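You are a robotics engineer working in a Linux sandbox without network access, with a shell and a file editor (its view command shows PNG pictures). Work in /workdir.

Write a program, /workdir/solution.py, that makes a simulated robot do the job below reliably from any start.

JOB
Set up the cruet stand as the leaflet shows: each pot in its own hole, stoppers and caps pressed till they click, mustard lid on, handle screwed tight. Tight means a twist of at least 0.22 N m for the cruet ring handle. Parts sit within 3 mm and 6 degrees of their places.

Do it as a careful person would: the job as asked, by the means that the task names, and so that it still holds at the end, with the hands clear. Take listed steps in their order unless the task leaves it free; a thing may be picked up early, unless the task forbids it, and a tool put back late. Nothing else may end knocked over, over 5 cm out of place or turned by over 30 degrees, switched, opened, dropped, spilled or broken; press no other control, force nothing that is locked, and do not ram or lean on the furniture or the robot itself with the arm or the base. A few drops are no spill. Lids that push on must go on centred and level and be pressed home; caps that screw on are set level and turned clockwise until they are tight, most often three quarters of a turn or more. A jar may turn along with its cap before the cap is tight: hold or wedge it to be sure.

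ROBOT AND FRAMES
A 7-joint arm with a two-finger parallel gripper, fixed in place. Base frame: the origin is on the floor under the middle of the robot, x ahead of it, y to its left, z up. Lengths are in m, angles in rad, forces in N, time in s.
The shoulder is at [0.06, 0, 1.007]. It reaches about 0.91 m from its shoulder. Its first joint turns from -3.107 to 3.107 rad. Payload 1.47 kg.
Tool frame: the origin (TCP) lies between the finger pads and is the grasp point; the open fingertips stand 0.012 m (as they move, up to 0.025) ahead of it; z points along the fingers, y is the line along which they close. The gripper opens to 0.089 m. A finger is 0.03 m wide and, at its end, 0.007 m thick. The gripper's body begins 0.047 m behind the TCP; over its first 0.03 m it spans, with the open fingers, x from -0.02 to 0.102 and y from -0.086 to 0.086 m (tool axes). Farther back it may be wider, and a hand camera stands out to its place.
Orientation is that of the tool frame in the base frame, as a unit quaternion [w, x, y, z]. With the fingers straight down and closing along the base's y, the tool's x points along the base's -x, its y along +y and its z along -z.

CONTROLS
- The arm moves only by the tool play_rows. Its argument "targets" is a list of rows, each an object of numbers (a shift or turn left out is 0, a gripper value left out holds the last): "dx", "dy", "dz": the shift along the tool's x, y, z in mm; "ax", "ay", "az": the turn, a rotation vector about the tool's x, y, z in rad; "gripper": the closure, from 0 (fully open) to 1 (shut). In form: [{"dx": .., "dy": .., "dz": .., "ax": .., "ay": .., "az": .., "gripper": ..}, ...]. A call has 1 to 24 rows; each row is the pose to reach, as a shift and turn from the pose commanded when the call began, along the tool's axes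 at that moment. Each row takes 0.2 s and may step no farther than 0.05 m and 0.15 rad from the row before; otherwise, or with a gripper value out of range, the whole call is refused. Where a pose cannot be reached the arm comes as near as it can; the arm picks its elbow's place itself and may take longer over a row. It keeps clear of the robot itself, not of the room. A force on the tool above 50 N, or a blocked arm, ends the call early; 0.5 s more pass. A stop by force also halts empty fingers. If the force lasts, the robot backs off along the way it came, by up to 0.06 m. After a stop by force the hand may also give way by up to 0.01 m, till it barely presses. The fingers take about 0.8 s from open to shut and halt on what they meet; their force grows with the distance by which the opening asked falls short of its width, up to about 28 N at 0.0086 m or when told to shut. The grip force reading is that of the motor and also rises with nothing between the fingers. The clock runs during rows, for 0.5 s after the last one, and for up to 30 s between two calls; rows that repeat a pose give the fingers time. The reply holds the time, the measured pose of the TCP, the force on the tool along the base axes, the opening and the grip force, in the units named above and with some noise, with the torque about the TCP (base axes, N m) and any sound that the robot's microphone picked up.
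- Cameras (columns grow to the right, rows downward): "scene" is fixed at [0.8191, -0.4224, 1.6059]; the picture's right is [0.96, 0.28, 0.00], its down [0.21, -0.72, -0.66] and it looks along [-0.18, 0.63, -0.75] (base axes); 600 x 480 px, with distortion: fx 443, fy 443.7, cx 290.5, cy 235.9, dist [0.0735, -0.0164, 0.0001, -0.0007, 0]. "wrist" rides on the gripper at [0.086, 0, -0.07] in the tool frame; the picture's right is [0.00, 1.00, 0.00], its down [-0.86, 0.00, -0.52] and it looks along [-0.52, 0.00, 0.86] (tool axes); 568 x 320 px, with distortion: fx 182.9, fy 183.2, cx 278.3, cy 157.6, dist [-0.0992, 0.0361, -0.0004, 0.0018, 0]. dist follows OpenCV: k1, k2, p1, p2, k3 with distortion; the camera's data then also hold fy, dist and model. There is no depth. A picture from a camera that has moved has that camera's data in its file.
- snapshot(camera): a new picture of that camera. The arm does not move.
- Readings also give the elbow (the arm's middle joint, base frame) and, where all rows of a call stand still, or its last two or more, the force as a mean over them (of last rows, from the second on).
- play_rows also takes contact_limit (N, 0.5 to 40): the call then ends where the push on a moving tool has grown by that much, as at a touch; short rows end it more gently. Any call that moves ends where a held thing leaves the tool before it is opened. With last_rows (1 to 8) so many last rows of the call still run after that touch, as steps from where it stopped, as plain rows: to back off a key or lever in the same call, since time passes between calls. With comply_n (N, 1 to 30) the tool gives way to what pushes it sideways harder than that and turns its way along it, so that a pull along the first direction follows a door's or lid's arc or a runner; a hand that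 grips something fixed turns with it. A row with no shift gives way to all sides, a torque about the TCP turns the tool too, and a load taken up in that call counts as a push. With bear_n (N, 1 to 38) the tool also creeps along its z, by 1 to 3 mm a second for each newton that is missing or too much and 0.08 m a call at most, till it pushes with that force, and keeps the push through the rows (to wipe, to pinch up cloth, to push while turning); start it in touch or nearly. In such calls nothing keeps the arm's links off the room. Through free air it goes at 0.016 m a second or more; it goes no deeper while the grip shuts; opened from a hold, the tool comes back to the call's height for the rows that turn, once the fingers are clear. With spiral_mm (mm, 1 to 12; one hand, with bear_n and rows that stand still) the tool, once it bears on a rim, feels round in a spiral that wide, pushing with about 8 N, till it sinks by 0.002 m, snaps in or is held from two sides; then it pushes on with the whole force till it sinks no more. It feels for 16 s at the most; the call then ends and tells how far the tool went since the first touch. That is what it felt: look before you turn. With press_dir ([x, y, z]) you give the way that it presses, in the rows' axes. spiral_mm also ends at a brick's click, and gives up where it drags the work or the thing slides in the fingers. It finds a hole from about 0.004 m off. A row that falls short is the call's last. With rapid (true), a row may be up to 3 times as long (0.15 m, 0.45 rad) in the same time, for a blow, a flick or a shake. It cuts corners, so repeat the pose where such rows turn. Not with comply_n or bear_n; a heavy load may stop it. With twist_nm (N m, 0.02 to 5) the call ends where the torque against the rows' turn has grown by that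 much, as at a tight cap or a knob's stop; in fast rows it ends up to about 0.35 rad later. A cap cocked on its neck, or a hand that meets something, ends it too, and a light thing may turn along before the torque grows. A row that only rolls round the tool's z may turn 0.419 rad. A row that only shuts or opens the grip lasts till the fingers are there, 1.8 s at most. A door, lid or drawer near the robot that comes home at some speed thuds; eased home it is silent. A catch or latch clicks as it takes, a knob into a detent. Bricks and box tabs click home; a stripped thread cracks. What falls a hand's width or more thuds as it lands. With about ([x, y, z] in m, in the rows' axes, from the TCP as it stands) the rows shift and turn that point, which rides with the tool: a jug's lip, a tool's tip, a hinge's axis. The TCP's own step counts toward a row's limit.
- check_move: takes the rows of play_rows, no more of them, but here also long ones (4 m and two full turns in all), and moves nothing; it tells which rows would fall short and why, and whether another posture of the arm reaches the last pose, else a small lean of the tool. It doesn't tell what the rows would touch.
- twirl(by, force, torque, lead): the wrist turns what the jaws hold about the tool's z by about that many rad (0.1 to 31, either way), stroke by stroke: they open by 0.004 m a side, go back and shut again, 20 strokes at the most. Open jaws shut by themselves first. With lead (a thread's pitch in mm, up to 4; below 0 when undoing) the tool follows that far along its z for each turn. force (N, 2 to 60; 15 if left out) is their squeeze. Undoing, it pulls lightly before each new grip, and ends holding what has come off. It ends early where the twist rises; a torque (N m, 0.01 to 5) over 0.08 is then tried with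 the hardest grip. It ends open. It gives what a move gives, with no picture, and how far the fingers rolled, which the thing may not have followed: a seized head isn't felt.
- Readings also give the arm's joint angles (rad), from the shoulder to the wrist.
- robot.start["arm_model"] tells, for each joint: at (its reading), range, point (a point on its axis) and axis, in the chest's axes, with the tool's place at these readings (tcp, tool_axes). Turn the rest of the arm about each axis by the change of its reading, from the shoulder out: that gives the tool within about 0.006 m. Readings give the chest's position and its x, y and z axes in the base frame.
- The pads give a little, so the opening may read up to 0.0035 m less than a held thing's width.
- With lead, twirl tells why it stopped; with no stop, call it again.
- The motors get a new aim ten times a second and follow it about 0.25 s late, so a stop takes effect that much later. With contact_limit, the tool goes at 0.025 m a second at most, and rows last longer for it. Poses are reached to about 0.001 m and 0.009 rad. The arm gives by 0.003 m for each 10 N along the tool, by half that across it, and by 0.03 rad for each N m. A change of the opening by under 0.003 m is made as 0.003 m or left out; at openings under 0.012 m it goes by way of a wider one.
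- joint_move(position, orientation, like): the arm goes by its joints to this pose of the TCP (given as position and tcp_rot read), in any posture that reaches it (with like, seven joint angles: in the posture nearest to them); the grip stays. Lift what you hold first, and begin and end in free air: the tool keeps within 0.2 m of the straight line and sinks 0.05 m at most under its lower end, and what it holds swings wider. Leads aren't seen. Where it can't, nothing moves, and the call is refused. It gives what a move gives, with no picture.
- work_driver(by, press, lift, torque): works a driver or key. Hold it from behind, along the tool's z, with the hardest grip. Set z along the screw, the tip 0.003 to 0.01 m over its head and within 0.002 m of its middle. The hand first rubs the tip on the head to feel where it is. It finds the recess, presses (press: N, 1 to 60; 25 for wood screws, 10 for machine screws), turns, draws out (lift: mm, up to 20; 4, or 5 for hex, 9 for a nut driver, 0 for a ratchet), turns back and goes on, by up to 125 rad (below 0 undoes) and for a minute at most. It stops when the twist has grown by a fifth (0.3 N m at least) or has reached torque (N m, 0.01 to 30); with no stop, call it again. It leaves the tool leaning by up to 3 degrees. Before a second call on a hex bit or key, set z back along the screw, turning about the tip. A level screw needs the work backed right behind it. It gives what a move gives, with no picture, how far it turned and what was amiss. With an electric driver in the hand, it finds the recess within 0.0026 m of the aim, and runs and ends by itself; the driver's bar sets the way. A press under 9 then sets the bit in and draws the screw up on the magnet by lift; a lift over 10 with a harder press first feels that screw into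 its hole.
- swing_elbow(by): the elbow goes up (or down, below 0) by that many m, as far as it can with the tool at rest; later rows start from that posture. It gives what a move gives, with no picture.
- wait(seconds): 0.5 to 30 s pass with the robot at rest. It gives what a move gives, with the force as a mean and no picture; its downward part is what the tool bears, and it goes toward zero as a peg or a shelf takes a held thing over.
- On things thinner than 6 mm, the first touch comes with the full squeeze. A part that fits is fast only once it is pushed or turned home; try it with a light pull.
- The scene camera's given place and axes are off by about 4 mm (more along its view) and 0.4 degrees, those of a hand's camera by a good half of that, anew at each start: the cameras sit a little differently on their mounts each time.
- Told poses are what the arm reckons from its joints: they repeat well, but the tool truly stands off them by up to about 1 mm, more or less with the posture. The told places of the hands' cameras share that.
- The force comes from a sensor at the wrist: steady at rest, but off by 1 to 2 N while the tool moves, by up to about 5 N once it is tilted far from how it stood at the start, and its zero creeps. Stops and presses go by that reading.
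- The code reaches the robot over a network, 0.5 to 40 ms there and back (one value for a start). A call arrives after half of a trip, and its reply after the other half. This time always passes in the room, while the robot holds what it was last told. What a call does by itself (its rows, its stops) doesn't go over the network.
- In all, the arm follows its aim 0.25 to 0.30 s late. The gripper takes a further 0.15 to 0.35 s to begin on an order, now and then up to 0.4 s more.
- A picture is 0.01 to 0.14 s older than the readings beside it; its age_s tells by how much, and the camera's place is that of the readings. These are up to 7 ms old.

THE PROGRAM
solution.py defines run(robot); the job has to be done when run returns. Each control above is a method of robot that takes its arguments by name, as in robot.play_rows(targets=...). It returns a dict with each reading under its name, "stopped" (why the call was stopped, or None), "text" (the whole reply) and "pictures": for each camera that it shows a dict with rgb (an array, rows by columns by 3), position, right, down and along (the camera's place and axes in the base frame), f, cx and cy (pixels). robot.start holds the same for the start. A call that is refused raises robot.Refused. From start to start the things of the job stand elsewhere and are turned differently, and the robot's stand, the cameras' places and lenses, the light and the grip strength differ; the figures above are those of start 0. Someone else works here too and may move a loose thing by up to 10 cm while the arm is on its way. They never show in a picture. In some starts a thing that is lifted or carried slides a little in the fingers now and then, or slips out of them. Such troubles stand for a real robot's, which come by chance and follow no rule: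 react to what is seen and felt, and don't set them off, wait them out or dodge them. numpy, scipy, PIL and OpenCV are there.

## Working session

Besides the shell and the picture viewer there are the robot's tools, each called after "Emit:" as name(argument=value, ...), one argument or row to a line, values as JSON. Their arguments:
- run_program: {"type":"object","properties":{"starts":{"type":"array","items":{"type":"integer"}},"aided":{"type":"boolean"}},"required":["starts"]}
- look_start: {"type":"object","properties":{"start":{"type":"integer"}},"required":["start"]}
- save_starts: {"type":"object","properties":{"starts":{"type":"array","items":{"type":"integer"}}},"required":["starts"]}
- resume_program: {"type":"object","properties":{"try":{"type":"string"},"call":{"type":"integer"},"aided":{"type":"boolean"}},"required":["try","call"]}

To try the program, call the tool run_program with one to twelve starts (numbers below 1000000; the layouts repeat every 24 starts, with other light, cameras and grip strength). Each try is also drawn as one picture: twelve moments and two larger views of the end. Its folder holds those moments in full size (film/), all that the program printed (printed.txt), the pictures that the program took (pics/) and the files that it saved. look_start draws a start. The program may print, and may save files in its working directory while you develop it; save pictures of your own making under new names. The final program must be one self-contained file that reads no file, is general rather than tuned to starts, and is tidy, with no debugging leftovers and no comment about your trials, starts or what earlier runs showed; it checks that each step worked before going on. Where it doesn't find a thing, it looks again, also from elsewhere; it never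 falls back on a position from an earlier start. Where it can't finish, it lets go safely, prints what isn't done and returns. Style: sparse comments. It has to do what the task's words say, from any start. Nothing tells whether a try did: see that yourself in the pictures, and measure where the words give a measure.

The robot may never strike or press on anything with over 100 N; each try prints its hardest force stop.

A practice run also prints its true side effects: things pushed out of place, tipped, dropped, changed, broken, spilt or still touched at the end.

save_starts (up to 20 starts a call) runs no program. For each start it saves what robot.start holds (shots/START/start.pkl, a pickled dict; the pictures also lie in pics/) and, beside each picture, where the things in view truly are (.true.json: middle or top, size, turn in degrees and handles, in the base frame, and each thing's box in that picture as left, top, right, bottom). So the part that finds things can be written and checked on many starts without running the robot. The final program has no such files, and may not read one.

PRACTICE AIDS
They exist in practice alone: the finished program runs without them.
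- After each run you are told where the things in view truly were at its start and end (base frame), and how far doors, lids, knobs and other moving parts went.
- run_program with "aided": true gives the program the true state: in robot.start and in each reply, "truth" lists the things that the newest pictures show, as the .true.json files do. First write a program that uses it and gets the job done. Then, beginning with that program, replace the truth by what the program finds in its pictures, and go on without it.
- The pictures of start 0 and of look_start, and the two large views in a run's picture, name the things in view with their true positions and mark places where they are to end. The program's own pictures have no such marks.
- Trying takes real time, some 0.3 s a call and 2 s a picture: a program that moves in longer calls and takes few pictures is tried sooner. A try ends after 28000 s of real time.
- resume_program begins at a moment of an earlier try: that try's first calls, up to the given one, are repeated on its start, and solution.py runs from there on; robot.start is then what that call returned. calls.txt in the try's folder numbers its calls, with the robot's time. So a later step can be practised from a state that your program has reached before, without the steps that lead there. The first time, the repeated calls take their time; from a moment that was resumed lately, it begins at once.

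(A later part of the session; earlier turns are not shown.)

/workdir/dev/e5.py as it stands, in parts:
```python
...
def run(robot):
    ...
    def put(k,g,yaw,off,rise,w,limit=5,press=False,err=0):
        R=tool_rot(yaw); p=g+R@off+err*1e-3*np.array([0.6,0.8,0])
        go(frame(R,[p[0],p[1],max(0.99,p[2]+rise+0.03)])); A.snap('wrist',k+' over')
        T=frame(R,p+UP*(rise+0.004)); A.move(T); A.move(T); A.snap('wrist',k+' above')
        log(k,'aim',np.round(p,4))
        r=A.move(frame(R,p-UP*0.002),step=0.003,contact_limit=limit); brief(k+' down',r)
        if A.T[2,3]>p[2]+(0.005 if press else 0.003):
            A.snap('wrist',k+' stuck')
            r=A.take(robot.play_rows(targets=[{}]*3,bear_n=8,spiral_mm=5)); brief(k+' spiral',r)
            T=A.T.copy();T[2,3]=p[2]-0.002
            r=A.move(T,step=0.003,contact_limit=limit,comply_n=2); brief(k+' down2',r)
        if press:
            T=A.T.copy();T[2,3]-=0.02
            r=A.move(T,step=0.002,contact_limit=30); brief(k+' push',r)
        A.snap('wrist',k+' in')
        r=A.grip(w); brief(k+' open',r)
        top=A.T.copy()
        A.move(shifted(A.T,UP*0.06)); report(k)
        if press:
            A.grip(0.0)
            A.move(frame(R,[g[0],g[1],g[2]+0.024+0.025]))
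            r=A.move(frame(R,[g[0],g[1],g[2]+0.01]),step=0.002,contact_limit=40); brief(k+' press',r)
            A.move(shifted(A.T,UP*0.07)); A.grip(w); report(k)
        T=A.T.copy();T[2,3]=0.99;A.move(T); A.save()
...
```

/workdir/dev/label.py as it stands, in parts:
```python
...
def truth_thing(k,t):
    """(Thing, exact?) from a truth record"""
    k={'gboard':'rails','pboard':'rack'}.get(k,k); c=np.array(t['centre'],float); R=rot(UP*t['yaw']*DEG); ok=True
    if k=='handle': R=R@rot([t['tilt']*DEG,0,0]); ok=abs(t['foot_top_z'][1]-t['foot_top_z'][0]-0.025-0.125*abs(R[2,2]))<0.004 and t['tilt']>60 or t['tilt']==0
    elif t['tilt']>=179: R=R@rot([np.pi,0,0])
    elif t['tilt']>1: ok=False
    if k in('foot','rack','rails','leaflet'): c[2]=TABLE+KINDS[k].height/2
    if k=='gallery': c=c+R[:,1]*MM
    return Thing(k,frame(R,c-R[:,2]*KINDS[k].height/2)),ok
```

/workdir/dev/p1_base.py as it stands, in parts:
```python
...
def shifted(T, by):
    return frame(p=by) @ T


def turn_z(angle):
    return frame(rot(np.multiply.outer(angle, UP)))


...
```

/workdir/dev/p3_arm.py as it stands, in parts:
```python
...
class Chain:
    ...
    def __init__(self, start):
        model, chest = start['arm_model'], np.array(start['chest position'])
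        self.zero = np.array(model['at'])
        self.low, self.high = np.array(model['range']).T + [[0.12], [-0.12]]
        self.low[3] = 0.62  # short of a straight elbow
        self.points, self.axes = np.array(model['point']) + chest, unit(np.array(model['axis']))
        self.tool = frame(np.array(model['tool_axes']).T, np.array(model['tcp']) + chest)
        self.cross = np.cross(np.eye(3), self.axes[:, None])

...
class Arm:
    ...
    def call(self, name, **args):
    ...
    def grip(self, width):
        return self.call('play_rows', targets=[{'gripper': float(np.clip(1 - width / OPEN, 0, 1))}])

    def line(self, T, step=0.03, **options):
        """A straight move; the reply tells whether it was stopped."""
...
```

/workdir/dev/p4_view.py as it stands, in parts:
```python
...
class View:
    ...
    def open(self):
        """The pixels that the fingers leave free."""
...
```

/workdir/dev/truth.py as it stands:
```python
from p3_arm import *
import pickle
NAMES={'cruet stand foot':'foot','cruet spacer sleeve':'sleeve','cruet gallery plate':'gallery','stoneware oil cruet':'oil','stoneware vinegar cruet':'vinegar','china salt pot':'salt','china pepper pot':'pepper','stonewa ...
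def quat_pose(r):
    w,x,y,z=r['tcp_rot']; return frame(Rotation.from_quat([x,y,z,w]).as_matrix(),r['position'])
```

View /workdir/runs/016_start1/film.png

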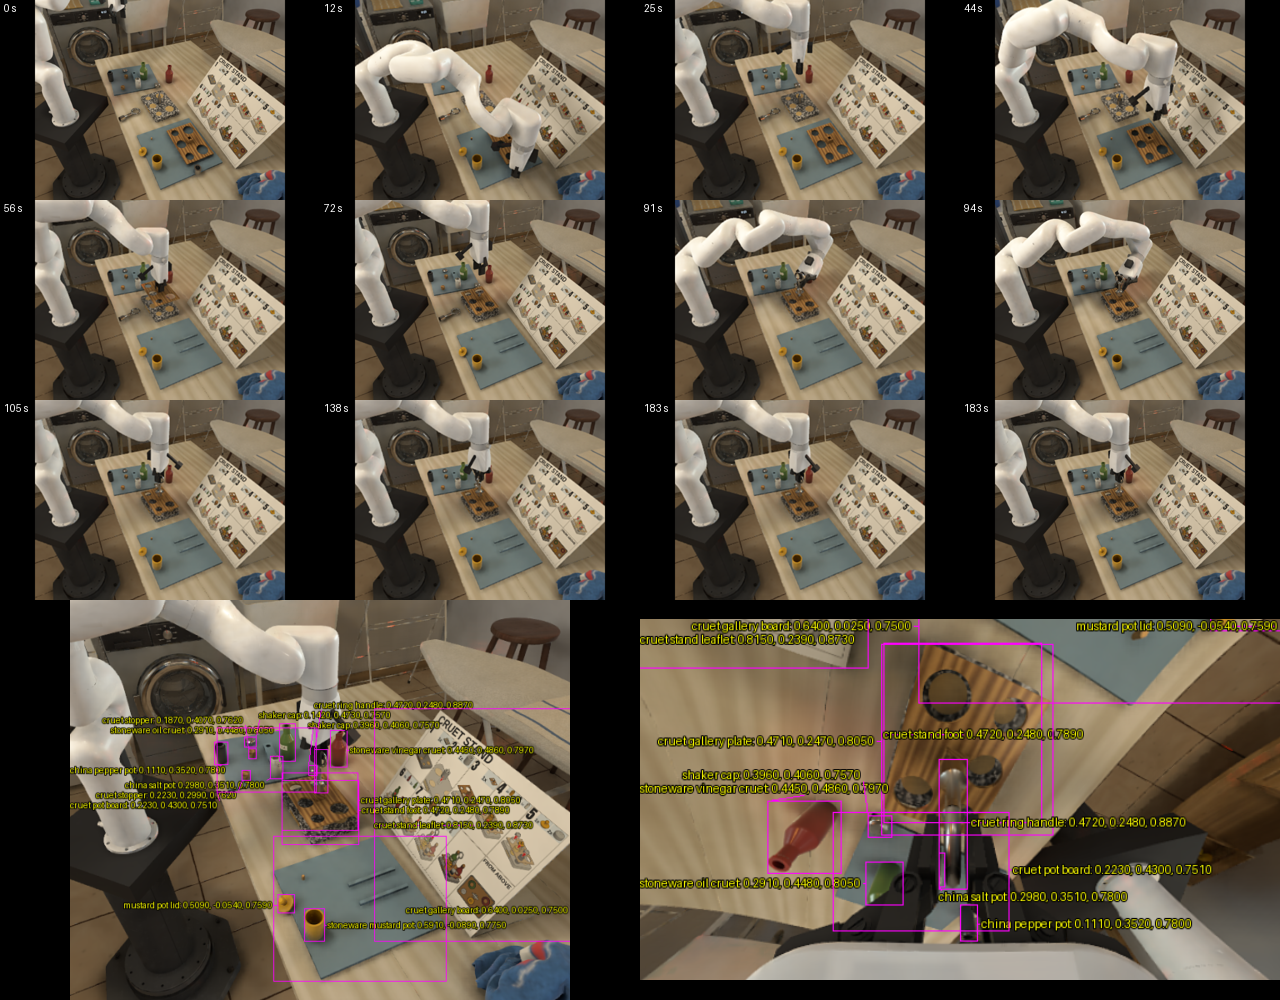

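```bash
cd /workdir; ls runs/016_start1 runs/016_start1/film; cat start0/pics/000_scene.json | head -60; ls start0 start0/pics
```

```text
runs/016_start1:
calls.txt
film
film.png
log.txt
pics
printed.txt
solution.py

runs/016_start1/film:
00_0s.png
01_12s.png
02_25s.png
03_44s.png
04_56s.png
05_72s.png
06_91s.png
07_94s.png
08_105s.png
09_138s.png
10_183s.png
11_183s.png
{"position": [0.8191, -0.4224, 1.6059], "right": [0.9607, 0.2776, 0.0], "down": [0.2089, -0.7229, -0.6586], "along": [-0.1828, 0.6327, -0.7525], "f": 443.0, "cx": 290.5, "cy": 235.9, "fy": 443.7, "dist": [0.0735, -0.0164, 0.0001, -0.0007, 0], "model": "radial", "age_s": 0.112}start0:
pics

start0/pics:
000_scene.json
000_scene.png
000_wrist.json
000_wrist.png
```

```bash
cd /workdir/dev; cat > e6.py <<'E'
from label import *
def run(robot):
    st=pickle.load(open('/workdir/shots/1/start.pkl','rb')); robot.start.update({k:st[k] for k in('arm_model','chest position')})
    tr=lambda cam='wrist':{NAMES.get(t['name']):t for t in robot.snapshot(camera=cam)['truth']}
    A=Arm(robot,[])
    def rep(tag,r):
        t=tr(); log(tag,r['moment'],A.q[6],[(k,t[k]['centre'],t[k]['yaw'],t[k]['tilt'],t[k]['foot_top_z']) for k in('handle','gallery','foot') if k in t])
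    rep('0',robot.start)
    for n in (6,12,20):
        lim=3.0-A.q[6]; k=int(min(lim/.2,24))
        r=A.call('play_rows',targets=[{'az':.2*(i+1)} for i in range(k)],bear_n=n,twist_nm=.3); rep(n,r)
        if r['stopped']: break
        T=A.T.copy(); A.grip(.03); T[2,3]=.944; A.line(T)
        A.line(T@turn_z(-np.pi/2)); A.line(T@turn_z(-np.pi)); rep('back',A.grip(0))
E
```

```text
(no output)
```

Emit:
resume_program(
  try="016_start1",
  call=70,
  aided=true,
)

```text
start 1: the program ran to its end; ended at 150 s after 25 calls; force stops 0; side effects: cr handle is still touched; picture: runs/017_start1/film.png
truly, at the start (base frame, m): cruet stand foot middle [0.472, 0.249, 0.789], turned -43.0 degrees; cruet spacer sleeve middle [0.745, -0.052, 0.762], turned -159.0 degrees; cruet gallery plate middle [0.681, 0.066, 0.771], turned -45.0 degrees; stoneware oil cruet middle [0.291, 0.448, 0.805], turned -33.0 degrees; stoneware vinegar cruet middle [0.445, 0.486, 0.797], turned 142.0 degrees; china salt pot middle [0.298, 0.351, 0.78], turned 80.0 degrees; china pepper pot middle [0.111, 0.352, 0.78], turned -178.0 degrees; stoneware mustard pot middle [0.591, -0.089, 0.775], turned -161.0 degrees; mustard pot lid middle [0.509, -0.054, 0.759], turned 133.0 degrees; cruet stopper middle [0.187, 0.407, 0.762], turned 153.0 degrees; cruet stopper middle [0.223, 0.299, 0.762], turned -176.0 degrees; shaker cap middle [0.396, 0.406, 0.757], turned -166.0 degrees; shaker cap middle [0.142, 0.473, 0.757], turned 174.0 degrees; cruet ring handle middle [0.355, 0.133, 0.749], turned 153.0 degrees; cruet pot board middle [0.223, 0.43, 0.751], turned -52.0 degrees
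truly, at the end (base frame, m): cruet stand foot middle [0.472, 0.248, 0.789], turned -43.0 degrees; cruet gallery plate middle [0.471, 0.248, 0.805], turned -42.0 degrees; stoneware oil cruet middle [0.291, 0.448, 0.805], turned -33.0 degrees; stoneware vinegar cruet middle [0.445, 0.486, 0.797], turned 142.0 degrees; china salt pot middle [0.298, 0.351, 0.78], turned 80.0 degrees; china pepper pot middle [0.111, 0.352, 0.78], turned -178.0 degrees; stoneware mustard pot middle [0.591, -0.089, 0.775], turned -161.0 degrees; mustard pot lid middle [0.509, -0.054, 0.759], turned 133.0 degrees; cruet stopper middle [0.187, 0.407, 0.762], turned 153.0 degrees; cruet stopper middle [0.223, 0.299, 0.762], turned -176.0 degrees; shaker cap middle [0.396, 0.406, 0.757], turned -166.0 degrees; shaker cap middle [0.142, 0.473, 0.757], turned 174.0 degrees; cruet ring handle middle [0.472, 0.248, 0.888], turned 44.0 degrees; cruet gallery board middle [0.64, 0.025, 0.75], turned -45.0 degrees; cruet stand leaflet middle [0.815, 0.239, 0.873], turned -48.0 degrees; cruet pot board middle [0.223, 0.43, 0.751], turned -52.0 degrees
```

```bash
cd /workdir/runs; d=$(ls -d 017*); cut -c1-400 $d/log.txt
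```

```text
0 [-0.01, 0.0, -0.8] 0.632 [('handle', [0.472, 0.248, 0.888], -10.0, 0, [0.825, 0.95]), ('gallery', [0.471, 0.247, 0.805], -42.0, 0, [0.79, 0.82]), ('foot', [0.472, 0.248, 0.789], -43.0, 0, [0.74, 0.838])]
    . 110.3 play_rows {'bear_n': 6, 'twist_nm': 0.3, 'n': 11, 'to': [2.2]} [0.4728, 0.2493, 0.9427] [-0.5, -1.3, 5.7] 0.008
6 [-0.1, 0.18, 0.03] 2.808 [('handle', [0.472, 0.248, 0.887], -130.0, 0, [0.825, 0.95]), ('gallery', [0.471, 0.247, 0.805], -42.0, 0, [0.79, 0.82]), ('foot', [0.472, 0.248, 0.789], -43.0, 0, [0.74, 0.838])]
    . 111.9 play_rows {'n': 1, 'to': [0.662]} [0.4729, 0.2493, 0.9427] [0.0, -0.1, -0.3] 0.0304
    . 112.7 play_rows {'n': 1, 'to': [0.1, 0.1, -1.3, 0.0, 0.0, 0.0]} [0.4717, 0.249, 0.9401] [-0.1, 0.3, 0.0] 0.0304
    . 116.2 play_rows {'n': 14, 'to': [-1.0, -0.7, -3.9, -0.0, 0.0, -1.571]} [0.4727, 0.2486, 0.9442] [-1.6, -0.5, 0.8] 0.0308
    . 119.6 play_rows {'n': 14, 'to': [-0.4, -0.6, 0.2, -0.001, 0.004, -1.572]} [0.473, 0.2495, 0.9437] [-0.2, 0.2, 0.0] 0.0304
    . 121.0 play_rows {'n': 1, 'to': [1.0]} [0.473, 0.2494, 0.9437] [-0.4, 0.5, 0.0] 0.008
back [-0.04, -0.03, 0.0] -0.328 [('handle', [0.472, 0.248, 0.888], 50.0, 0, [0.825, 0.95]), ('gallery', [0.471, 0.247, 0.805], -42.0, 0, [0.79, 0.82]), ('foot', [0.472, 0.248, 0.789], -43.0, 0, [0.74, 0.838])]
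    . 124.8 play_rows {'bear_n': 12, 'twist_nm': 0.3, 'n': 16, 'to': [3.2]} [0.4714, 0.2476, 0.943] [-8.9, -5.3, 12.6] 0.008
12 [-0.32, 0.16, 0.04] 2.866 [('handle', [0.472, 0.249, 0.887], -133.0, 0, [0.824, 0.95]), ('gallery', [0.471, 0.248, 0.805], -42.0, 0, [0.79, 0.82]), ('foot', [0.472, 0.248, 0.789], -43.0, 0, [0.74, 0.838])]
    . 126.5 play_rows {'n': 1, 'to': [0.662]} [0.4725, 0.248, 0.9428] [-0.6, 0.3, 0.5] 0.0304
    . 127.3 play_rows {'n': 1, 'to': [1.0, 0.5, -1.2, 0.0, 0.0, 0.0]} [0.4721, 0.2493, 0.9376] [0.1, 0.6, 0.7] 0.0304
    . 130.7 play_rows {'n': 14, 'to': [1.7, -0.7, -6.4, 0.0, 0.0, -1.571]} [0.4712, 0.2474, 0.9443] [1.4, 1.8, 0.0] 0.0308
    . 134.0 play_rows {'n': 14, 'to': [0.0, -0.3, 0.3, -0.003, -0.007, -1.575]} [0.471, 0.2474, 0.9443] [-1.0, 1.8, 0.3] 0.0308
    . 135.4 play_rows {'n': 1, 'to': [1.0]} [0.4711, 0.2472, 0.9443] [-0.1, -0.2, 0.3] 0.008
back [-0.09, -0.01, 0.0] -0.274 [('handle', [0.472, 0.249, 0.888], 47.0, 0, [0.825, 0.951]), ('gallery', [0.471, 0.248, 0.805], -42.0, 0, [0.79, 0.82]), ('foot', [0.472, 0.248, 0.789], -43.0, 0, [0.74, 0.838])]
    . 139.2 play_rows {'bear_n': 20, 'twist_nm': 0.3, 'n': 16, 'to': [3.2]} [0.4734, 0.2493, 0.9433] [-3.8, -1.7, 19.1] 0.008
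20 [-0.12, -0.02, 0.03] 2.922 [('handle', [0.472, 0.249, 0.887], -136.0, 0, [0.824, 0.95]), ('gallery', [0.471, 0.248, 0.805], -42.0, 0, [0.79, 0.82]), ('foot', [0.472, 0.248, 0.789], -43.0, 0, [0.74, 0.838])]
    . 141.4 play_rows {'n': 1, 'to': [0.662]} [0.4733, 0.2493, 0.9433] [-0.5, 0.4, 0.0] 0.0304
    . 142.2 play_rows {'n': 1, 'to': [-0.1, -0.1, -0.7, 0.0, 0.0, 0.0]} [0.4715, 0.2476, 0.9309] [-0.4, 0.4, -0.2] 0.0304
    . 145.5 play_rows {'n': 14, 'to': [-2.5, -0.1, -13.1, 0.012, -0.005, -1.571]} [0.4727, 0.2491, 0.9434] [-1.4, -0.7, -0.7] 0.0308
    . 148.9 play_rows {'n': 14, 'to': [0.3, -0.6, -0.6, 0.001, 0.005, -1.574]} [0.4744, 0.2491, 0.9448] [0.5, -0.4, 0.2] 0.0308
    . 150.2 play_rows {'n': 1, 'to': [1.0]} [0.4738, 0.2491, 0.945] [-0.6, 0.7, 0.0] 0.008
back [0.04, -0.02, -0.01] -0.218 [('handle', [0.472, 0.248, 0.888], 44.0, 0, [0.825, 0.951]), ('gallery', [0.471, 0.248, 0.805], -42.0, 0, [0.79, 0.82]), ('foot', [0.472, 0.248, 0.789], -43.0, 0, [0.74, 0.838])]
```

```bash
cd /workdir; ls view; ls runs/00[3-6]*/ | head -60; ls runs/00[3-6]*/pics | head -80 | tr '\n' ' '
```

```text
a.png
b.png
c.png
cal005.pkl
foot.png
leaf.png
m0.png
m1.png
m2.png
m3.png
s0.png
runs/003_start2/:
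pics

runs/004_start2/:
calls.txt
film
film.png
pics
printed.txt
solution.py
x.pkl

runs/005_start2/:
calls.txt
film
film.png
pics
printed.txt
shots.pkl
solution.py

runs/006_start2/:
calls.txt
film
film.png
log.txt
pics
printed.txt
solution.py
runs/003_start2/pics: 000_scene.json 000_scene.png 000_wrist.json 000_wrist.png  runs/004_start2/pics: 000_scene.json 000_scene.png 000_wrist.json 000_wrist.png 002_wrist.json 002_wrist.png 008_wrist.json 008_wrist.png 010_wrist.json 010_wrist.png 011_scene.json 011_scene.png  runs/005_start2/pics: 000_scene.json 000_scene.png 000_wrist.json 000_wrist.png 005_wrist.json 005_wrist.png 008_wrist.json 008_wrist.png 014_wrist.json 014_wrist.png 018_wrist.json 018_wrist.png 024_wrist.json 024_wrist.png 028_wrist.json 028_wrist.png 034_wrist.json 034_wrist.png 037_wrist.json 037_wrist.png 044_wrist.json 044_wrist.png 048_wrist.json 048_wrist.png 050_scene.json 050_scene.png 054_wrist.json 054_wrist.png 059_wrist.json 059_wrist.png 061_scene.json 061_scene.png 066_wrist.json 066_wrist.png 070_wrist.json 070_wrist.png 073_scene.json 073_scene.png 078_wrist.json 078_wrist.png 082_wrist.json 082_wrist.png 084_scene.json 084_scene.png 089_wrist.json 089_wrist.png 093_wrist.json 093_wrist.png 100_wrist.json 100_wrist.png 103_wrist.json 103_wrist.png  runs/006_start2/pics: 000_scene.json 000_scene.png 000_wrist.json 000_wrist.png 005_wrist.json 
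```

View /workdir/view/leaf.png

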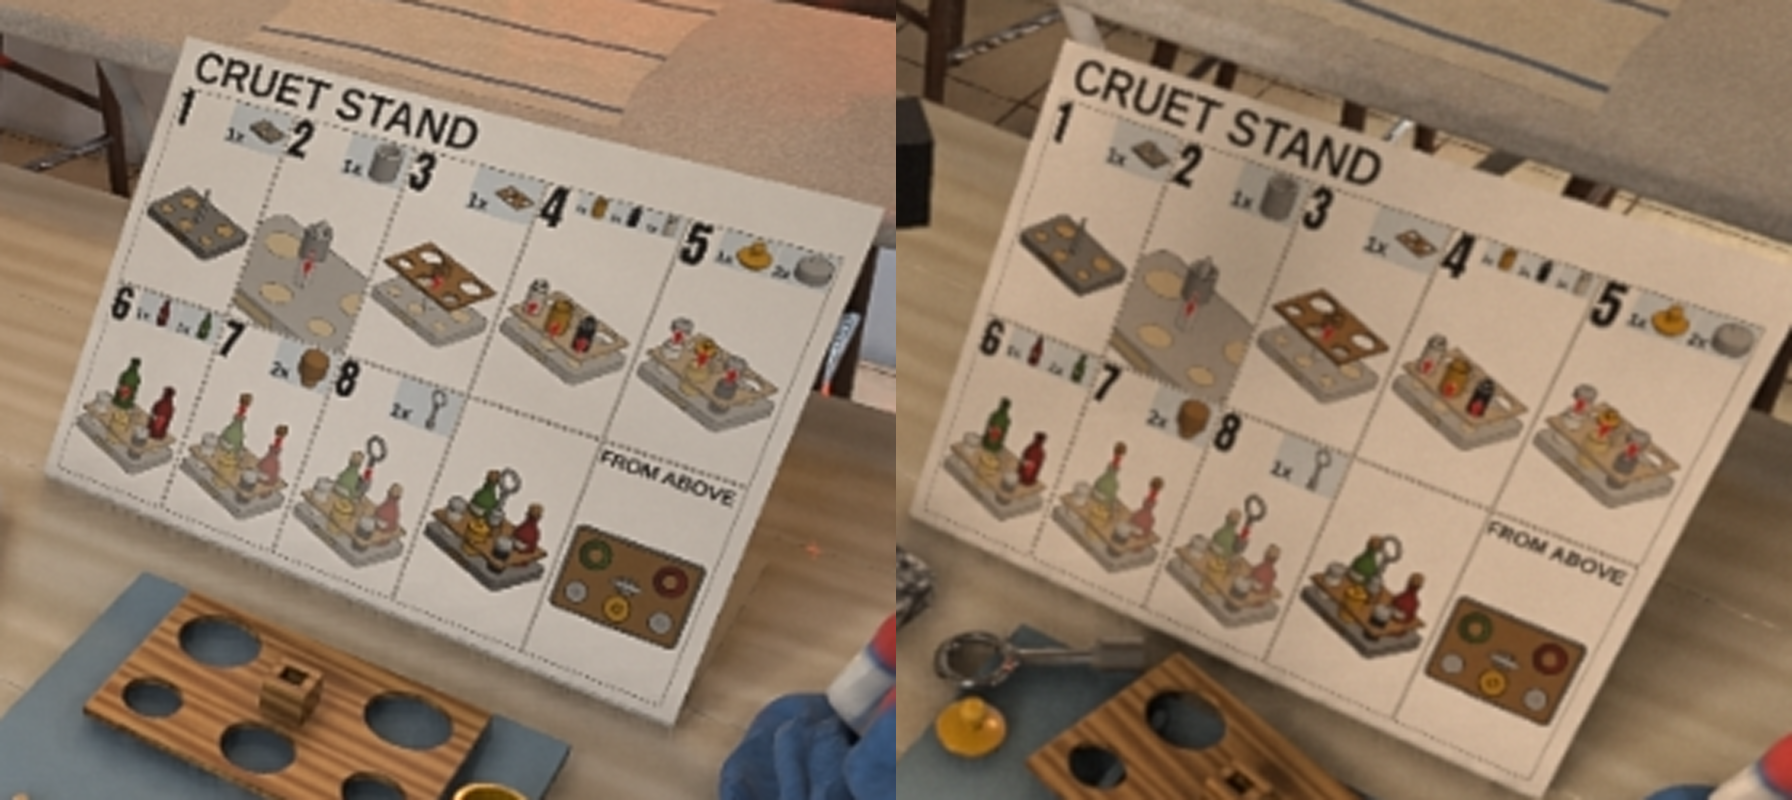

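View /workdir/start0/pics/000_scene.png

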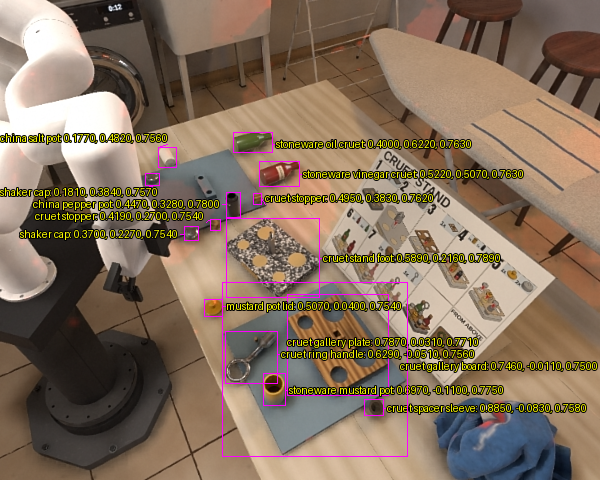

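```bash
cd /workdir/dev; cat > e6.py <<'E'
from label import *
def run(robot):
    st=pickle.load(open('/workdir/shots/1/start.pkl','rb')); robot.start.update({k:st[k] for k in('arm_model','chest position')})
    tr=lambda cam='wrist':{NAMES.get(t['name']):t for t in robot.snapshot(camera=cam)['truth']}
    A=Arm(robot,[])
    def rep(tag,r):
        t=tr(); log(tag,r['moment'],A.q[6],[(k,t[k]['centre'],t[k]['yaw'],t[k]['tilt'],t[k]['foot_top_z']) for k in('handle','gallery','foot') if k in t])
    rep('0',robot.start); T0=A.T.copy()
    roll=lambda a,n,**k:A.call('play_rows',targets=[{'az':a*(i+1)/n} for i in range(n)],**k)
    A.grip(.075); roll(-np.pi,8); A.grip(0)
    for n in range(14):
        r=roll(np.pi,16,twist_nm=.15); rep(n,r)
        if r['stopped']: break
        A.grip(.075); roll(-np.pi,8); A.grip(0)
    for n in range(3):
        rep('w',A.call('wait',seconds=.5)); rep('more',roll(.04,2))
    rep('w',A.call('wait',seconds=.5))
    A.grip(.05); A.line(shifted(A.T,UP*.06)); rep('end',A.call('wait',seconds=.5))
E
```

```text
(no output)
```

Emit:
resume_program(
  try="016_start1",
  call=70,
  aided=true,
)

```text
start 1: the program ran to its end; ended at 202 s after 64 calls; force stops 0; side effects: none; picture: runs/018_start1/film.png
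truly, at the start (base frame, m): cruet stand foot middle [0.472, 0.249, 0.789], turned -43.0 degrees; cruet spacer sleeve middle [0.745, -0.052, 0.762], turned -159.0 degrees; cruet gallery plate middle [0.681, 0.066, 0.771], turned -45.0 degrees; stoneware oil cruet middle [0.291, 0.448, 0.805], turned -33.0 degrees; stoneware vinegar cruet middle [0.445, 0.486, 0.797], turned 142.0 degrees; china salt pot middle [0.298, 0.351, 0.78], turned 80.0 degrees; china pepper pot middle [0.111, 0.352, 0.78], turned -178.0 degrees; stoneware mustard pot middle [0.591, -0.089, 0.775], turned -161.0 degrees; mustard pot lid middle [0.509, -0.054, 0.759], turned 133.0 degrees; cruet stopper middle [0.187, 0.407, 0.762], turned 153.0 degrees; cruet stopper middle [0.223, 0.299, 0.762], turned -176.0 degrees; shaker cap middle [0.396, 0.406, 0.757], turned -166.0 degrees; shaker cap middle [0.142, 0.473, 0.757], turned 174.0 degrees; cruet ring handle middle [0.355, 0.133, 0.749], turned 153.0 degrees; cruet pot board middle [0.223, 0.43, 0.751], turned -52.0 degrees
truly, at the end (base frame, m): cruet stand foot middle [0.472, 0.248, 0.789], turned -43.0 degrees; cruet gallery plate middle [0.471, 0.247, 0.805], turned -42.0 degrees; stoneware oil cruet middle [0.291, 0.448, 0.805], turned -33.0 degrees; stoneware vinegar cruet middle [0.445, 0.486, 0.797], turned 142.0 degrees; china salt pot middle [0.298, 0.351, 0.78], turned 80.0 degrees; china pepper pot middle [0.111, 0.352, 0.78], turned -178.0 degrees; stoneware mustard pot middle [0.591, -0.089, 0.775], turned -161.0 degrees; mustard pot lid middle [0.509, -0.054, 0.759], turned 133.0 degrees; cruet stopper middle [0.187, 0.407, 0.762], turned 153.0 degrees; cruet stopper middle [0.223, 0.299, 0.762], turned -176.0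 degrees; shaker cap middle [0.396, 0.406, 0.757], turned -166.0 degrees; shaker cap middle [0.142, 0.473, 0.757], turned 174.0 degrees; cruet ring handle middle [0.472, 0.248, 0.883], turned -31.0 degrees; cruet gallery board middle [0.64, 0.025, 0.75], turned -45.0 degrees; cruet stand leaflet middle [0.815, 0.239, 0.873], turned -48.0 degrees; cruet pot board middle [0.223, 0.43, 0.751], turned -52.0 degrees
```

```bash
cd /workdir/runs; d=$(ls -d 018*); grep -v "'n': 1,\|'n': 8" $d/log.txt | cut -c1-330; tail -3 ../nets/n3.log
```

```text
0 [-0.01, 0.0, -0.8] 0.632 [('handle', [0.472, 0.248, 0.888], -10.0, 0, [0.825, 0.95]), ('gallery', [0.471, 0.247, 0.805], -42.0, 0, [0.79, 0.82]), ('foot', [0.472, 0.248, 0.789], -43.0, 0, [0.74, 0.838])]
    . 116.8 play_rows {'twist_nm': 0.15, 'n': 16, 'to': [3.142]} [0.473, 0.2482, 0.9431] [3.1, 1.4, 0.0] 0.008
0 [-0.04, -0.05, 0.03] 0.616 [('handle', [0.472, 0.248, 0.887], 176.0, 0, [0.824, 0.95]), ('gallery', [0.471, 0.247, 0.805], -42.0, 0, [0.79, 0.82]), ('foot', [0.472, 0.248, 0.789], -43.0, 0, [0.74, 0.838])]
    . 126.1 play_rows {'twist_nm': 0.15, 'n': 16, 'to': [3.142]} [0.473, 0.2483, 0.9427] [2.9, 1.4, 0.1] 0.008
1 [-0.03, -0.23, 0.03] 0.62 [('handle', [0.472, 0.248, 0.886], -4.0, 0, [0.824, 0.949]), ('gallery', [0.471, 0.247, 0.805], -42.0, 0, [0.79, 0.82]), ('foot', [0.472, 0.248, 0.789], -43.0, 0, [0.74, 0.838])]
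    . 135.3 play_rows {'twist_nm': 0.15, 'n': 16, 'to': [3.142]} [0.4727, 0.2482, 0.9433] [2.5, 1.4, 0.7] 0.008
2 [-0.06, 0.01, 0.03] 0.618 [('handle', [0.472, 0.248, 0.886], 176.0, 0, [0.823, 0.949]), ('gallery', [0.471, 0.247, 0.805], -42.0, 0, [0.79, 0.82]), ('foot', [0.472, 0.248, 0.789], -43.0, 0, [0.74, 0.838])]
    . 145.2 play_rows {'twist_nm': 0.15, 'n': 16, 'to': [3.142]} [0.472, 0.2484, 0.9427] [0.6, 0.7, -2.3] 0.008
3 [-0.04, -0.03, -0.04] 0.616 [('handle', [0.472, 0.248, 0.885], -4.0, 0, [0.822, 0.948]), ('gallery', [0.471, 0.247, 0.805], -42.0, 0, [0.79, 0.82]), ('foot', [0.472, 0.248, 0.789], -43.0, 0, [0.74, 0.838])]
    . 155.4 play_rows {'twist_nm': 0.15, 'n': 16, 'to': [3.142]} [0.4725, 0.2483, 0.9429] [3.2, 1.9, 0.2] 0.008
4 [-0.06, 0.0, 0.03] 0.623 [('handle', [0.472, 0.248, 0.885], 176.0, 0, [0.822, 0.947]), ('gallery', [0.471, 0.247, 0.805], -42.0, 0, [0.79, 0.82]), ('foot', [0.472, 0.248, 0.789], -43.0, 0, [0.74, 0.838])]
    . 165.3 play_rows {'twist_nm': 0.15, 'n': 16, 'to': [3.142]} [0.4723, 0.2484, 0.9428] [0.3, 0.6, -2.0] 0.008
5 [-0.01, -0.08, -0.04] 0.62 [('handle', [0.472, 0.248, 0.884], -4.0, 0, [0.821, 0.947]), ('gallery', [0.471, 0.247, 0.805], -42.0, 0, [0.79, 0.82]), ('foot', [0.472, 0.248, 0.789], -43.0, 0, [0.74, 0.838])]
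    . 175.5 play_rows {'twist_nm': 0.15, 'n': 16, 'to': [3.142]} [0.4726, 0.2482, 0.9429] [3.2, 1.8, 0.4] 0.008
6 [-0.15, -0.1, 0.03] 0.62 [('handle', [0.472, 0.248, 0.883], 176.0, 0, [0.821, 0.946]), ('gallery', [0.471, 0.247, 0.805], -42.0, 0, [0.79, 0.82]), ('foot', [0.472, 0.248, 0.789], -43.0, 0, [0.74, 0.838])]
    . 184.8 play_rows {'twist_nm': 0.15, 'n': 16, 'to': [3.142]} [0.4727, 0.2483, 0.943] [3.3, 2.9, -0.2] 0.008
7 [-0.08, 0.04, 0.04] 0.623 [('handle', [0.472, 0.248, 0.883], -4.0, 0, [0.82, 0.945]), ('gallery', [0.471, 0.247, 0.805], -42.0, 0, [0.79, 0.82]), ('foot', [0.472, 0.248, 0.789], -43.0, 0, [0.74, 0.838])]
    . 191.5 play_rows {'twist_nm': 0.15, 'n': 16, 'to': [3.142]} [0.4715, 0.2487, 0.9437] [-0.1, 1.0, 0.6] 0.008 stopped in row 4: the torque grew by the amount asked; the commanded pose is now the measured one
8 [-0.08, -0.05, -0.32] -2.133 [('handle', [0.472, 0.248, 0.883], -26.0, 0, [0.82, 0.945]), ('gallery', [0.471, 0.247, 0.805], -42.0, 0, [0.79, 0.82]), ('foot', [0.472, 0.248, 0.789], -43.0, 0, [0.74, 0.838])]
    . 192.5 wait {'seconds': 0.5} [0.4715, 0.2487, 0.9437] [0.1, 0.4, 0.8] 0.008
w [0.01, 0.14, -0.2] -2.14 [('handle', [0.472, 0.248, 0.883], -26.0, 0, [0.82, 0.945]), ('gallery', [0.471, 0.247, 0.805], -42.0, 0, [0.79, 0.82]), ('foot', [0.472, 0.248, 0.789], -43.0, 0, [0.74, 0.838])]
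    . 193.5 play_rows {'n': 2, 'to': [0.04]} [0.4715, 0.2487, 0.9437] [0.0, -0.1, 0.8] 0.0084
more [-0.04, 0.06, 0.39] -2.119 [('handle', [0.472, 0.248, 0.883], -26.0, 0, [0.82, 0.945]), ('gallery', [0.471, 0.247, 0.805], -42.0, 0, [0.79, 0.82]), ('foot', [0.472, 0.248, 0.789], -43.0, 0, [0.74, 0.838])]
    . 194.5 wait {'seconds': 0.5} [0.4715, 0.2487, 0.9437] [0.0, 0.4, 0.1] 0.0084
w [-0.18, -0.22, 0.12] -2.115 [('handle', [0.472, 0.248, 0.883], -27.0, 0, [0.82, 0.945]), ('gallery', [0.471, 0.247, 0.805], -42.0, 0, [0.79, 0.82]), ('foot', [0.472, 0.248, 0.789], -43.0, 0, [0.74, 0.838])]
    . 195.5 play_rows {'n': 2, 'to': [0.04]} [0.4715, 0.2487, 0.9437] [0.2, -0.2, 0.5] 0.0084
more [-0.03, -0.01, 0.48] -2.082 [('handle', [0.472, 0.248, 0.883], -28.0, 0, [0.82, 0.945]), ('gallery', [0.471, 0.247, 0.805], -42.0, 0, [0.79, 0.82]), ('foot', [0.472, 0.248, 0.789], -43.0, 0, [0.74, 0.838])]
    . 196.6 wait {'seconds': 0.5} [0.4715, 0.2487, 0.9437] [-0.2, -0.1, 0.7] 0.0084
w [-0.02, 0.09, 0.47] -2.077 [('handle', [0.472, 0.248, 0.883], -29.0, 0, [0.82, 0.945]), ('gallery', [0.471, 0.247, 0.805], -42.0, 0, [0.79, 0.82]), ('foot', [0.472, 0.248, 0.789], -43.0, 0, [0.74, 0.838])]
    . 197.6 play_rows {'n': 2, 'to': [0.04]} [0.4715, 0.2487, 0.9437] [0.3, 0.1, 0.7] 0.0084
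more [-0.04, 0.11, 0.55] -2.042 [('handle', [0.472, 0.248, 0.883], -31.0, 0, [0.82, 0.945]), ('gallery', [0.471, 0.247, 0.805], -42.0, 0, [0.79, 0.82]), ('foot', [0.472, 0.248, 0.789], -43.0, 0, [0.74, 0.838])]
    . 198.6 wait {'seconds': 0.5} [0.4716, 0.2487, 0.9437] [0.1, 0.7, 0.3] 0.0084
w [-0.24, -0.22, 0.32] -2.039 [('handle', [0.472, 0.248, 0.883], -31.0, 0, [0.82, 0.945]), ('gallery', [0.471, 0.247, 0.805], -42.0, 0, [0.79, 0.82]), ('foot', [0.472, 0.248, 0.789], -43.0, 0, [0.74, 0.838])]
    . 201.3 play_rows {'n': 3, 'to': [0.1, -0.0, -60.0, 0.0, 0.0, 0.0]} [0.471, 0.2484, 1.0037] [0.0, 0.3, 0.1] 0.05
    . 202.3 wait {'seconds': 0.5} [0.471, 0.2484, 1.0038] [0.2, 0.3, 0.3] 0.05
end [-0.05, 0.03, 0.0] -2.039 [('handle', [0.472, 0.248, 0.883], -31.0, 0, [0.82, 0.945]), ('gallery', [0.471, 0.247, 0.805], -42.0, 0, [0.79, 0.82]), ('foot', [0.472, 0.248, 0.789], -43.0, 0, [0.74, 0.838])]
15500 loss 0.3177 edge 0.2800 1287s
16000 loss 0.3134 edge 0.2779 1332s
16500 loss 0.2992 edge 0.2721 1375s
```

```bash
cd /workdir/dev; tail -26 ../runs/018_start1/calls.txt | head -8; cat > e6.py <<'E'
from label import *
def run(robot):
    st=pickle.load(open('/workdir/shots/1/start.pkl','rb')); robot.start.update({k:st[k] for k in('arm_model','chest position')})
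    tr=lambda cam='wrist':{NAMES.get(t['name']):t for t in robot.snapshot(camera=cam)['truth']}
    A=Arm(robot,[])
    def rep(tag,n=10):
        m=np.array([robot.wait(seconds=.5)['moment'][2] for _ in range(n)]); t=tr()
        log('>',tag,'mean %.3f'%m.mean(),m,A.q[6],[(k,t[k]['yaw']) for k in('handle','gallery','foot') if k in t])
    roll=lambda a,n,**k:A.call('play_rows',targets=[{'az':a*(i+1)/n} for i in range(n)],**k)
    rep('0')
    A.grip(.075); roll(-np.pi,8); A.grip(0)
    r=roll(np.pi,24,twist_nm=.12); rep('stop')
    r=roll(.4,20,twist_nm=.3); rep('stop.3')
    A.call('twirl',by=.4,force=28,torque=.33,lead=1.25); rep('twirl',2); A.grip(0)
    for n in range(14):
        roll(.05,2); rep('more',8)
    A.grip(.05); rep('end',2)
E
```

```text
109 181.0 s play_rows
110 184.8 s play_rows
111 184.8 s snapshot
112 186.6 s play_rows
113 188.7 s play_rows
114 190.3 s play_rows
115 191.5 s play_rows
116 191.5 s snapshot
```

Emit:
resume_program(
  try="018_start1",
  call=110,
  aided=true,
)

```text
start 1: the program ran to its end; ended at 373 s after 187 calls; force stops 0; side effects: none; picture: runs/019_start1/film.png
truly, at the start (base frame, m): cruet stand foot middle [0.472, 0.249, 0.789], turned -43.0 degrees; cruet spacer sleeve middle [0.745, -0.052, 0.762], turned -159.0 degrees; cruet gallery plate middle [0.681, 0.066, 0.771], turned -45.0 degrees; stoneware oil cruet middle [0.291, 0.448, 0.805], turned -33.0 degrees; stoneware vinegar cruet middle [0.445, 0.486, 0.797], turned 142.0 degrees; china salt pot middle [0.298, 0.351, 0.78], turned 80.0 degrees; china pepper pot middle [0.111, 0.352, 0.78], turned -178.0 degrees; stoneware mustard pot middle [0.591, -0.089, 0.775], turned -161.0 degrees; mustard pot lid middle [0.509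, -0.054, 0.759], turned 133.0 degrees; cruet stopper middle [0.187, 0.407, 0.762], turned 153.0 degrees; cruet stopper middle [0.223, 0.299, 0.762], turned -176.0 degrees; shaker cap middle [0.396, 0.406, 0.757], turned -166.0 degrees; shaker cap middle [0.142, 0.473, 0.757], turned 174.0 degrees; cruet ring handle middle [0.355, 0.133, 0.749], turned 153.0 degrees; cruet pot board middle [0.223, 0.43, 0.751], turned -52.0 degrees
truly, at the end (base frame, m): cruet stand foot middle [0.472, 0.246, 0.789], turned -56.0 degrees; cruet gallery plate middle [0.471, 0.245, 0.805], turned -57.0 degrees; stoneware oil cruet middle [0.291, 0.448, 0.805], turned -33.0 degrees; stoneware vinegar cruet middle [0.445, 0.486, 0.797], turned 142.0 degrees; china salt pot middle [0.298, 0.351, 0.78], turned 80.0 degrees; china pepper pot middle [0.111, 0.352, 0.78], turned -178.0 degrees; stoneware mustard pot middle [0.591, -0.089, 0.775], turned -161.0 degrees; mustard pot lid middle [0.509, -0.054, 0.759], turned 133.0 degrees; cruet stopper middle [0.187, 0.407, 0.762], turned 153.0 degrees; cruet stopper middle [0.223, 0.299, 0.762], turned -176.0 degrees; shaker cap middle [0.396, 0.406, 0.757], turned -166.0 degrees; shaker cap middle [0.142, 0.473, 0.757], turned 174.0 degrees; cruet ring handle middle [0.472, 0.246, 0.883], turned -68.0 degrees; cruet gallery board middle [0.64, 0.025, 0.75], turned -45.0 degrees; cruet stand leaflet middle [0.815, 0.239, 0.873], turned -48.0 degrees; cruet pot board middle [0.223, 0.43, 0.751], turned -52.0 degrees
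```

```bash
cd /workdir/runs; d=$(ls -d 019*); cat $d/log.txt | cut -c1-300; tail -3 ../nets/n3.log
```

```text
> 0 mean 0.032 [0.03 0.03 0.04 0.03 0.03 0.03 0.03 0.03 0.04 0.03] 0.623 [('handle', -4.0), ('gallery', -42.0), ('foot', -43.0)]
    . 197.2 play_rows {'n': 1, 'to': [0.155]} [0.4726, 0.2482, 0.9429] [0.1, 0.4, 0.0] 0.0748
    . 199.5 play_rows {'n': 8, 'to': [-3.142]} [0.4717, 0.2482, 0.9439] [-0.3, 0.6, 0.1] 0.0748
    . 201.3 play_rows {'n': 1, 'to': [1.0]} [0.4717, 0.2483, 0.9439] [-0.1, 0.8, 0.1] 0.008
    . 202.6 play_rows {'twist_nm': 0.12, 'n': 24, 'to': [3.142]} [0.4717, 0.2484, 0.9439] [-0.2, 0.9, 0.1] 0.008 stopped in row 3: the torque grew by the amount asked; the commanded pose is now the measured one
> stop mean -0.040 [-0.05 -0.09  0.   -0.06 -0.1  -0.09  0.05 -0.06 -0.01  0.01] -2.243 [('handle', -19.0), ('gallery', -42.0), ('foot', -43.0)]
    . 215.6 play_rows {'twist_nm': 0.3, 'n': 20, 'to': [0.4]} [0.4717, 0.2485, 0.9438] [0.0, 0.1, 0.0] 0.008 stopped in row 6: the torque grew by the amount asked; the commanded pose is now the measured one
> stop.3 mean 0.025 [ 0.12  0.02 -0.14  0.1  -0.14 -0.03  0.12  0.02  0.06  0.12] -2.161 [('handle', -24.0), ('gallery', -42.0), ('foot', -43.0)]
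    . 237.6 twirl {'by': 0.4, 'force': 28, 'torque': 0.33, 'lead': 1.25} [0.4716, 0.2487, 0.9438] [-0.3, 0.4, 0.1] 0.0148 fingers rolled: 0.017 strokes: 2 stopped: the twist at the wrist rose to the torque asked for
> twirl mean 0.000 [0. 0.] -2.047 [('handle', -32.0), ('gallery', -42.0), ('foot', -43.0)]
    . 241.0 play_rows {'n': 1, 'to': [1.0]} [0.4716, 0.2487, 0.9437] [-0.5, 0.5, 0.4] 0.0084
    . 241.9 play_rows {'n': 2, 'to': [0.05]} [0.4715, 0.2487, 0.9437] [0.3, -0.6, 0.1] 0.0084
> more mean 0.300 [0.47 0.33 0.52 0.27 0.22 0.18 0.24 0.17] -2.014 [('handle', -33.0), ('gallery', -42.0), ('foot', -43.0)]
    . 251.1 play_rows {'n': 2, 'to': [0.05]} [0.4714, 0.2487, 0.9435] [0.1, -0.6, 0.3] 0.0084
> more mean 0.450 [0.69 0.48 0.51 0.38 0.52 0.54 0.25 0.23] -1.969 [('handle', -35.0), ('gallery', -43.0), ('foot', -43.0)]
    . 260.2 play_rows {'n': 2, 'to': [0.05]} [0.4714, 0.2487, 0.9435] [0.5, -0.2, 0.5] 0.0084
> more mean 0.571 [0.76 0.71 0.74 0.51 0.45 0.44 0.55 0.41] -1.918 [('handle', -38.0), ('gallery', -43.0), ('foot', -43.0)]
    . 269.3 play_rows {'n': 2, 'to': [0.05]} [0.4712, 0.2488, 0.9435] [-0.2, -0.7, 0.5] 0.0088
> more mean 0.634 [0.75 0.78 0.71 0.66 0.63 0.55 0.57 0.42] -1.864 [('handle', -41.0), ('gallery', -44.0), ('foot', -44.0)]
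    . 278.4 play_rows {'n': 2, 'to': [0.05]} [0.4711, 0.2489, 0.9436] [0.2, -0.1, 0.2] 0.0088
> more mean 0.642 [0.72 0.7  0.8  0.64 0.58 0.51 0.55 0.64] -1.815 [('handle', -44.0), ('gallery', -45.0), ('foot', -45.0)]
    . 287.6 play_rows {'n': 2, 'to': [0.05]} [0.4713, 0.2487, 0.9436] [0.3, 0.0, 0.3] 0.0088
> more mean 0.625 [0.78 0.7  0.75 0.75 0.51 0.48 0.49 0.54] -1.77 [('handle', -46.0), ('gallery', -47.0), ('foot', -46.0)]
    . 296.7 play_rows {'n': 2, 'to': [0.05]} [0.4709, 0.2488, 0.9436] [-0.1, -0.2, 0.5] 0.0092
> more mean 0.688 [0.74 0.72 0.72 0.82 0.7  0.59 0.69 0.52] -1.716 [('handle', -49.0), ('gallery', -48.0), ('foot', -48.0)]
    . 305.8 play_rows {'n': 2, 'to': [0.05]} [0.471, 0.2485, 0.9435] [-0.4, 0.0, 0.3] 0.0088
> more mean 0.704 [0.84 0.85 0.68 0.77 0.54 0.68 0.68 0.59] -1.667 [('handle', -52.0), ('gallery', -49.0), ('foot', -49.0)]
    . 314.9 play_rows {'n': 2, 'to': [0.05]} [0.471, 0.249, 0.9435] [0.3, 0.3, 0.3] 0.0088
> more mean 0.667 [0.71 0.69 0.8  0.62 0.74 0.51 0.65 0.62] -1.616 [('handle', -54.0), ('gallery', -51.0), ('foot', -50.0)]
    . 324.1 play_rows {'n': 2, 'to': [0.05]} [0.4712, 0.2483, 0.9435] [0.2, -0.1, 0.8] 0.0092
> more mean 0.703 [0.82 0.7  0.78 0.73 0.63 0.58 0.75 0.63] -1.566 [('handle', -57.0), ('gallery', -52.0), ('foot', -52.0)]
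    . 333.2 play_rows {'n': 2, 'to': [0.05]} [0.4709, 0.2486, 0.9435] [0.1, -1.0, 0.8] 0.0092
> more mean 0.731 [0.8  0.78 0.77 0.7  0.79 0.65 0.69 0.67] -1.518 [('handle', -60.0), ('gallery', -53.0), ('foot', -53.0)]
    . 342.3 play_rows {'n': 2, 'to': [0.05]} [0.4712, 0.2489, 0.9434] [0.9, 0.3, 0.2] 0.0096
> more mean 0.765 [0.85 0.77 0.84 0.73 0.69 0.79 0.79 0.66] -1.466 [('handle', -62.0), ('gallery', -54.0), ('foot', -54.0)]
    . 351.6 play_rows {'n': 2, 'to': [0.05]} [0.4711, 0.2487, 0.9434] [-0.7, 1.1, 0.1] 0.0096
> more mean 0.737 [0.82 0.74 0.71 0.7  0.79 0.78 0.67 0.69] -1.414 [('handle', -65.0), ('gallery', -56.0), ('foot', -55.0)]
    . 360.7 play_rows {'n': 2, 'to': [0.05]} [0.4711, 0.2485, 0.9433] [0.0, -0.5, 0.6] 0.01
> more mean 0.770 [0.75 0.86 0.83 0.83 0.76 0.72 0.7  0.71] -1.363 [('handle', -68.0), ('gallery', -57.0), ('foot', -56.0)]
    . 370.8 play_rows {'n': 1, 'to': [0.437]} [0.4713, 0.2487, 0.9432] [-0.3, 0.3, -0.2] 0.0496
> end mean -0.010 [-0.01 -0.01] -1.346 [('handle', -68.0), ('gallery', -57.0), ('foot', -56.0)]
22000 loss 0.2251 edge 0.2461 1847s
22500 loss 0.2168 edge 0.2433 1888s
23000 loss 0.2084 edge 0.2413 1929s
```

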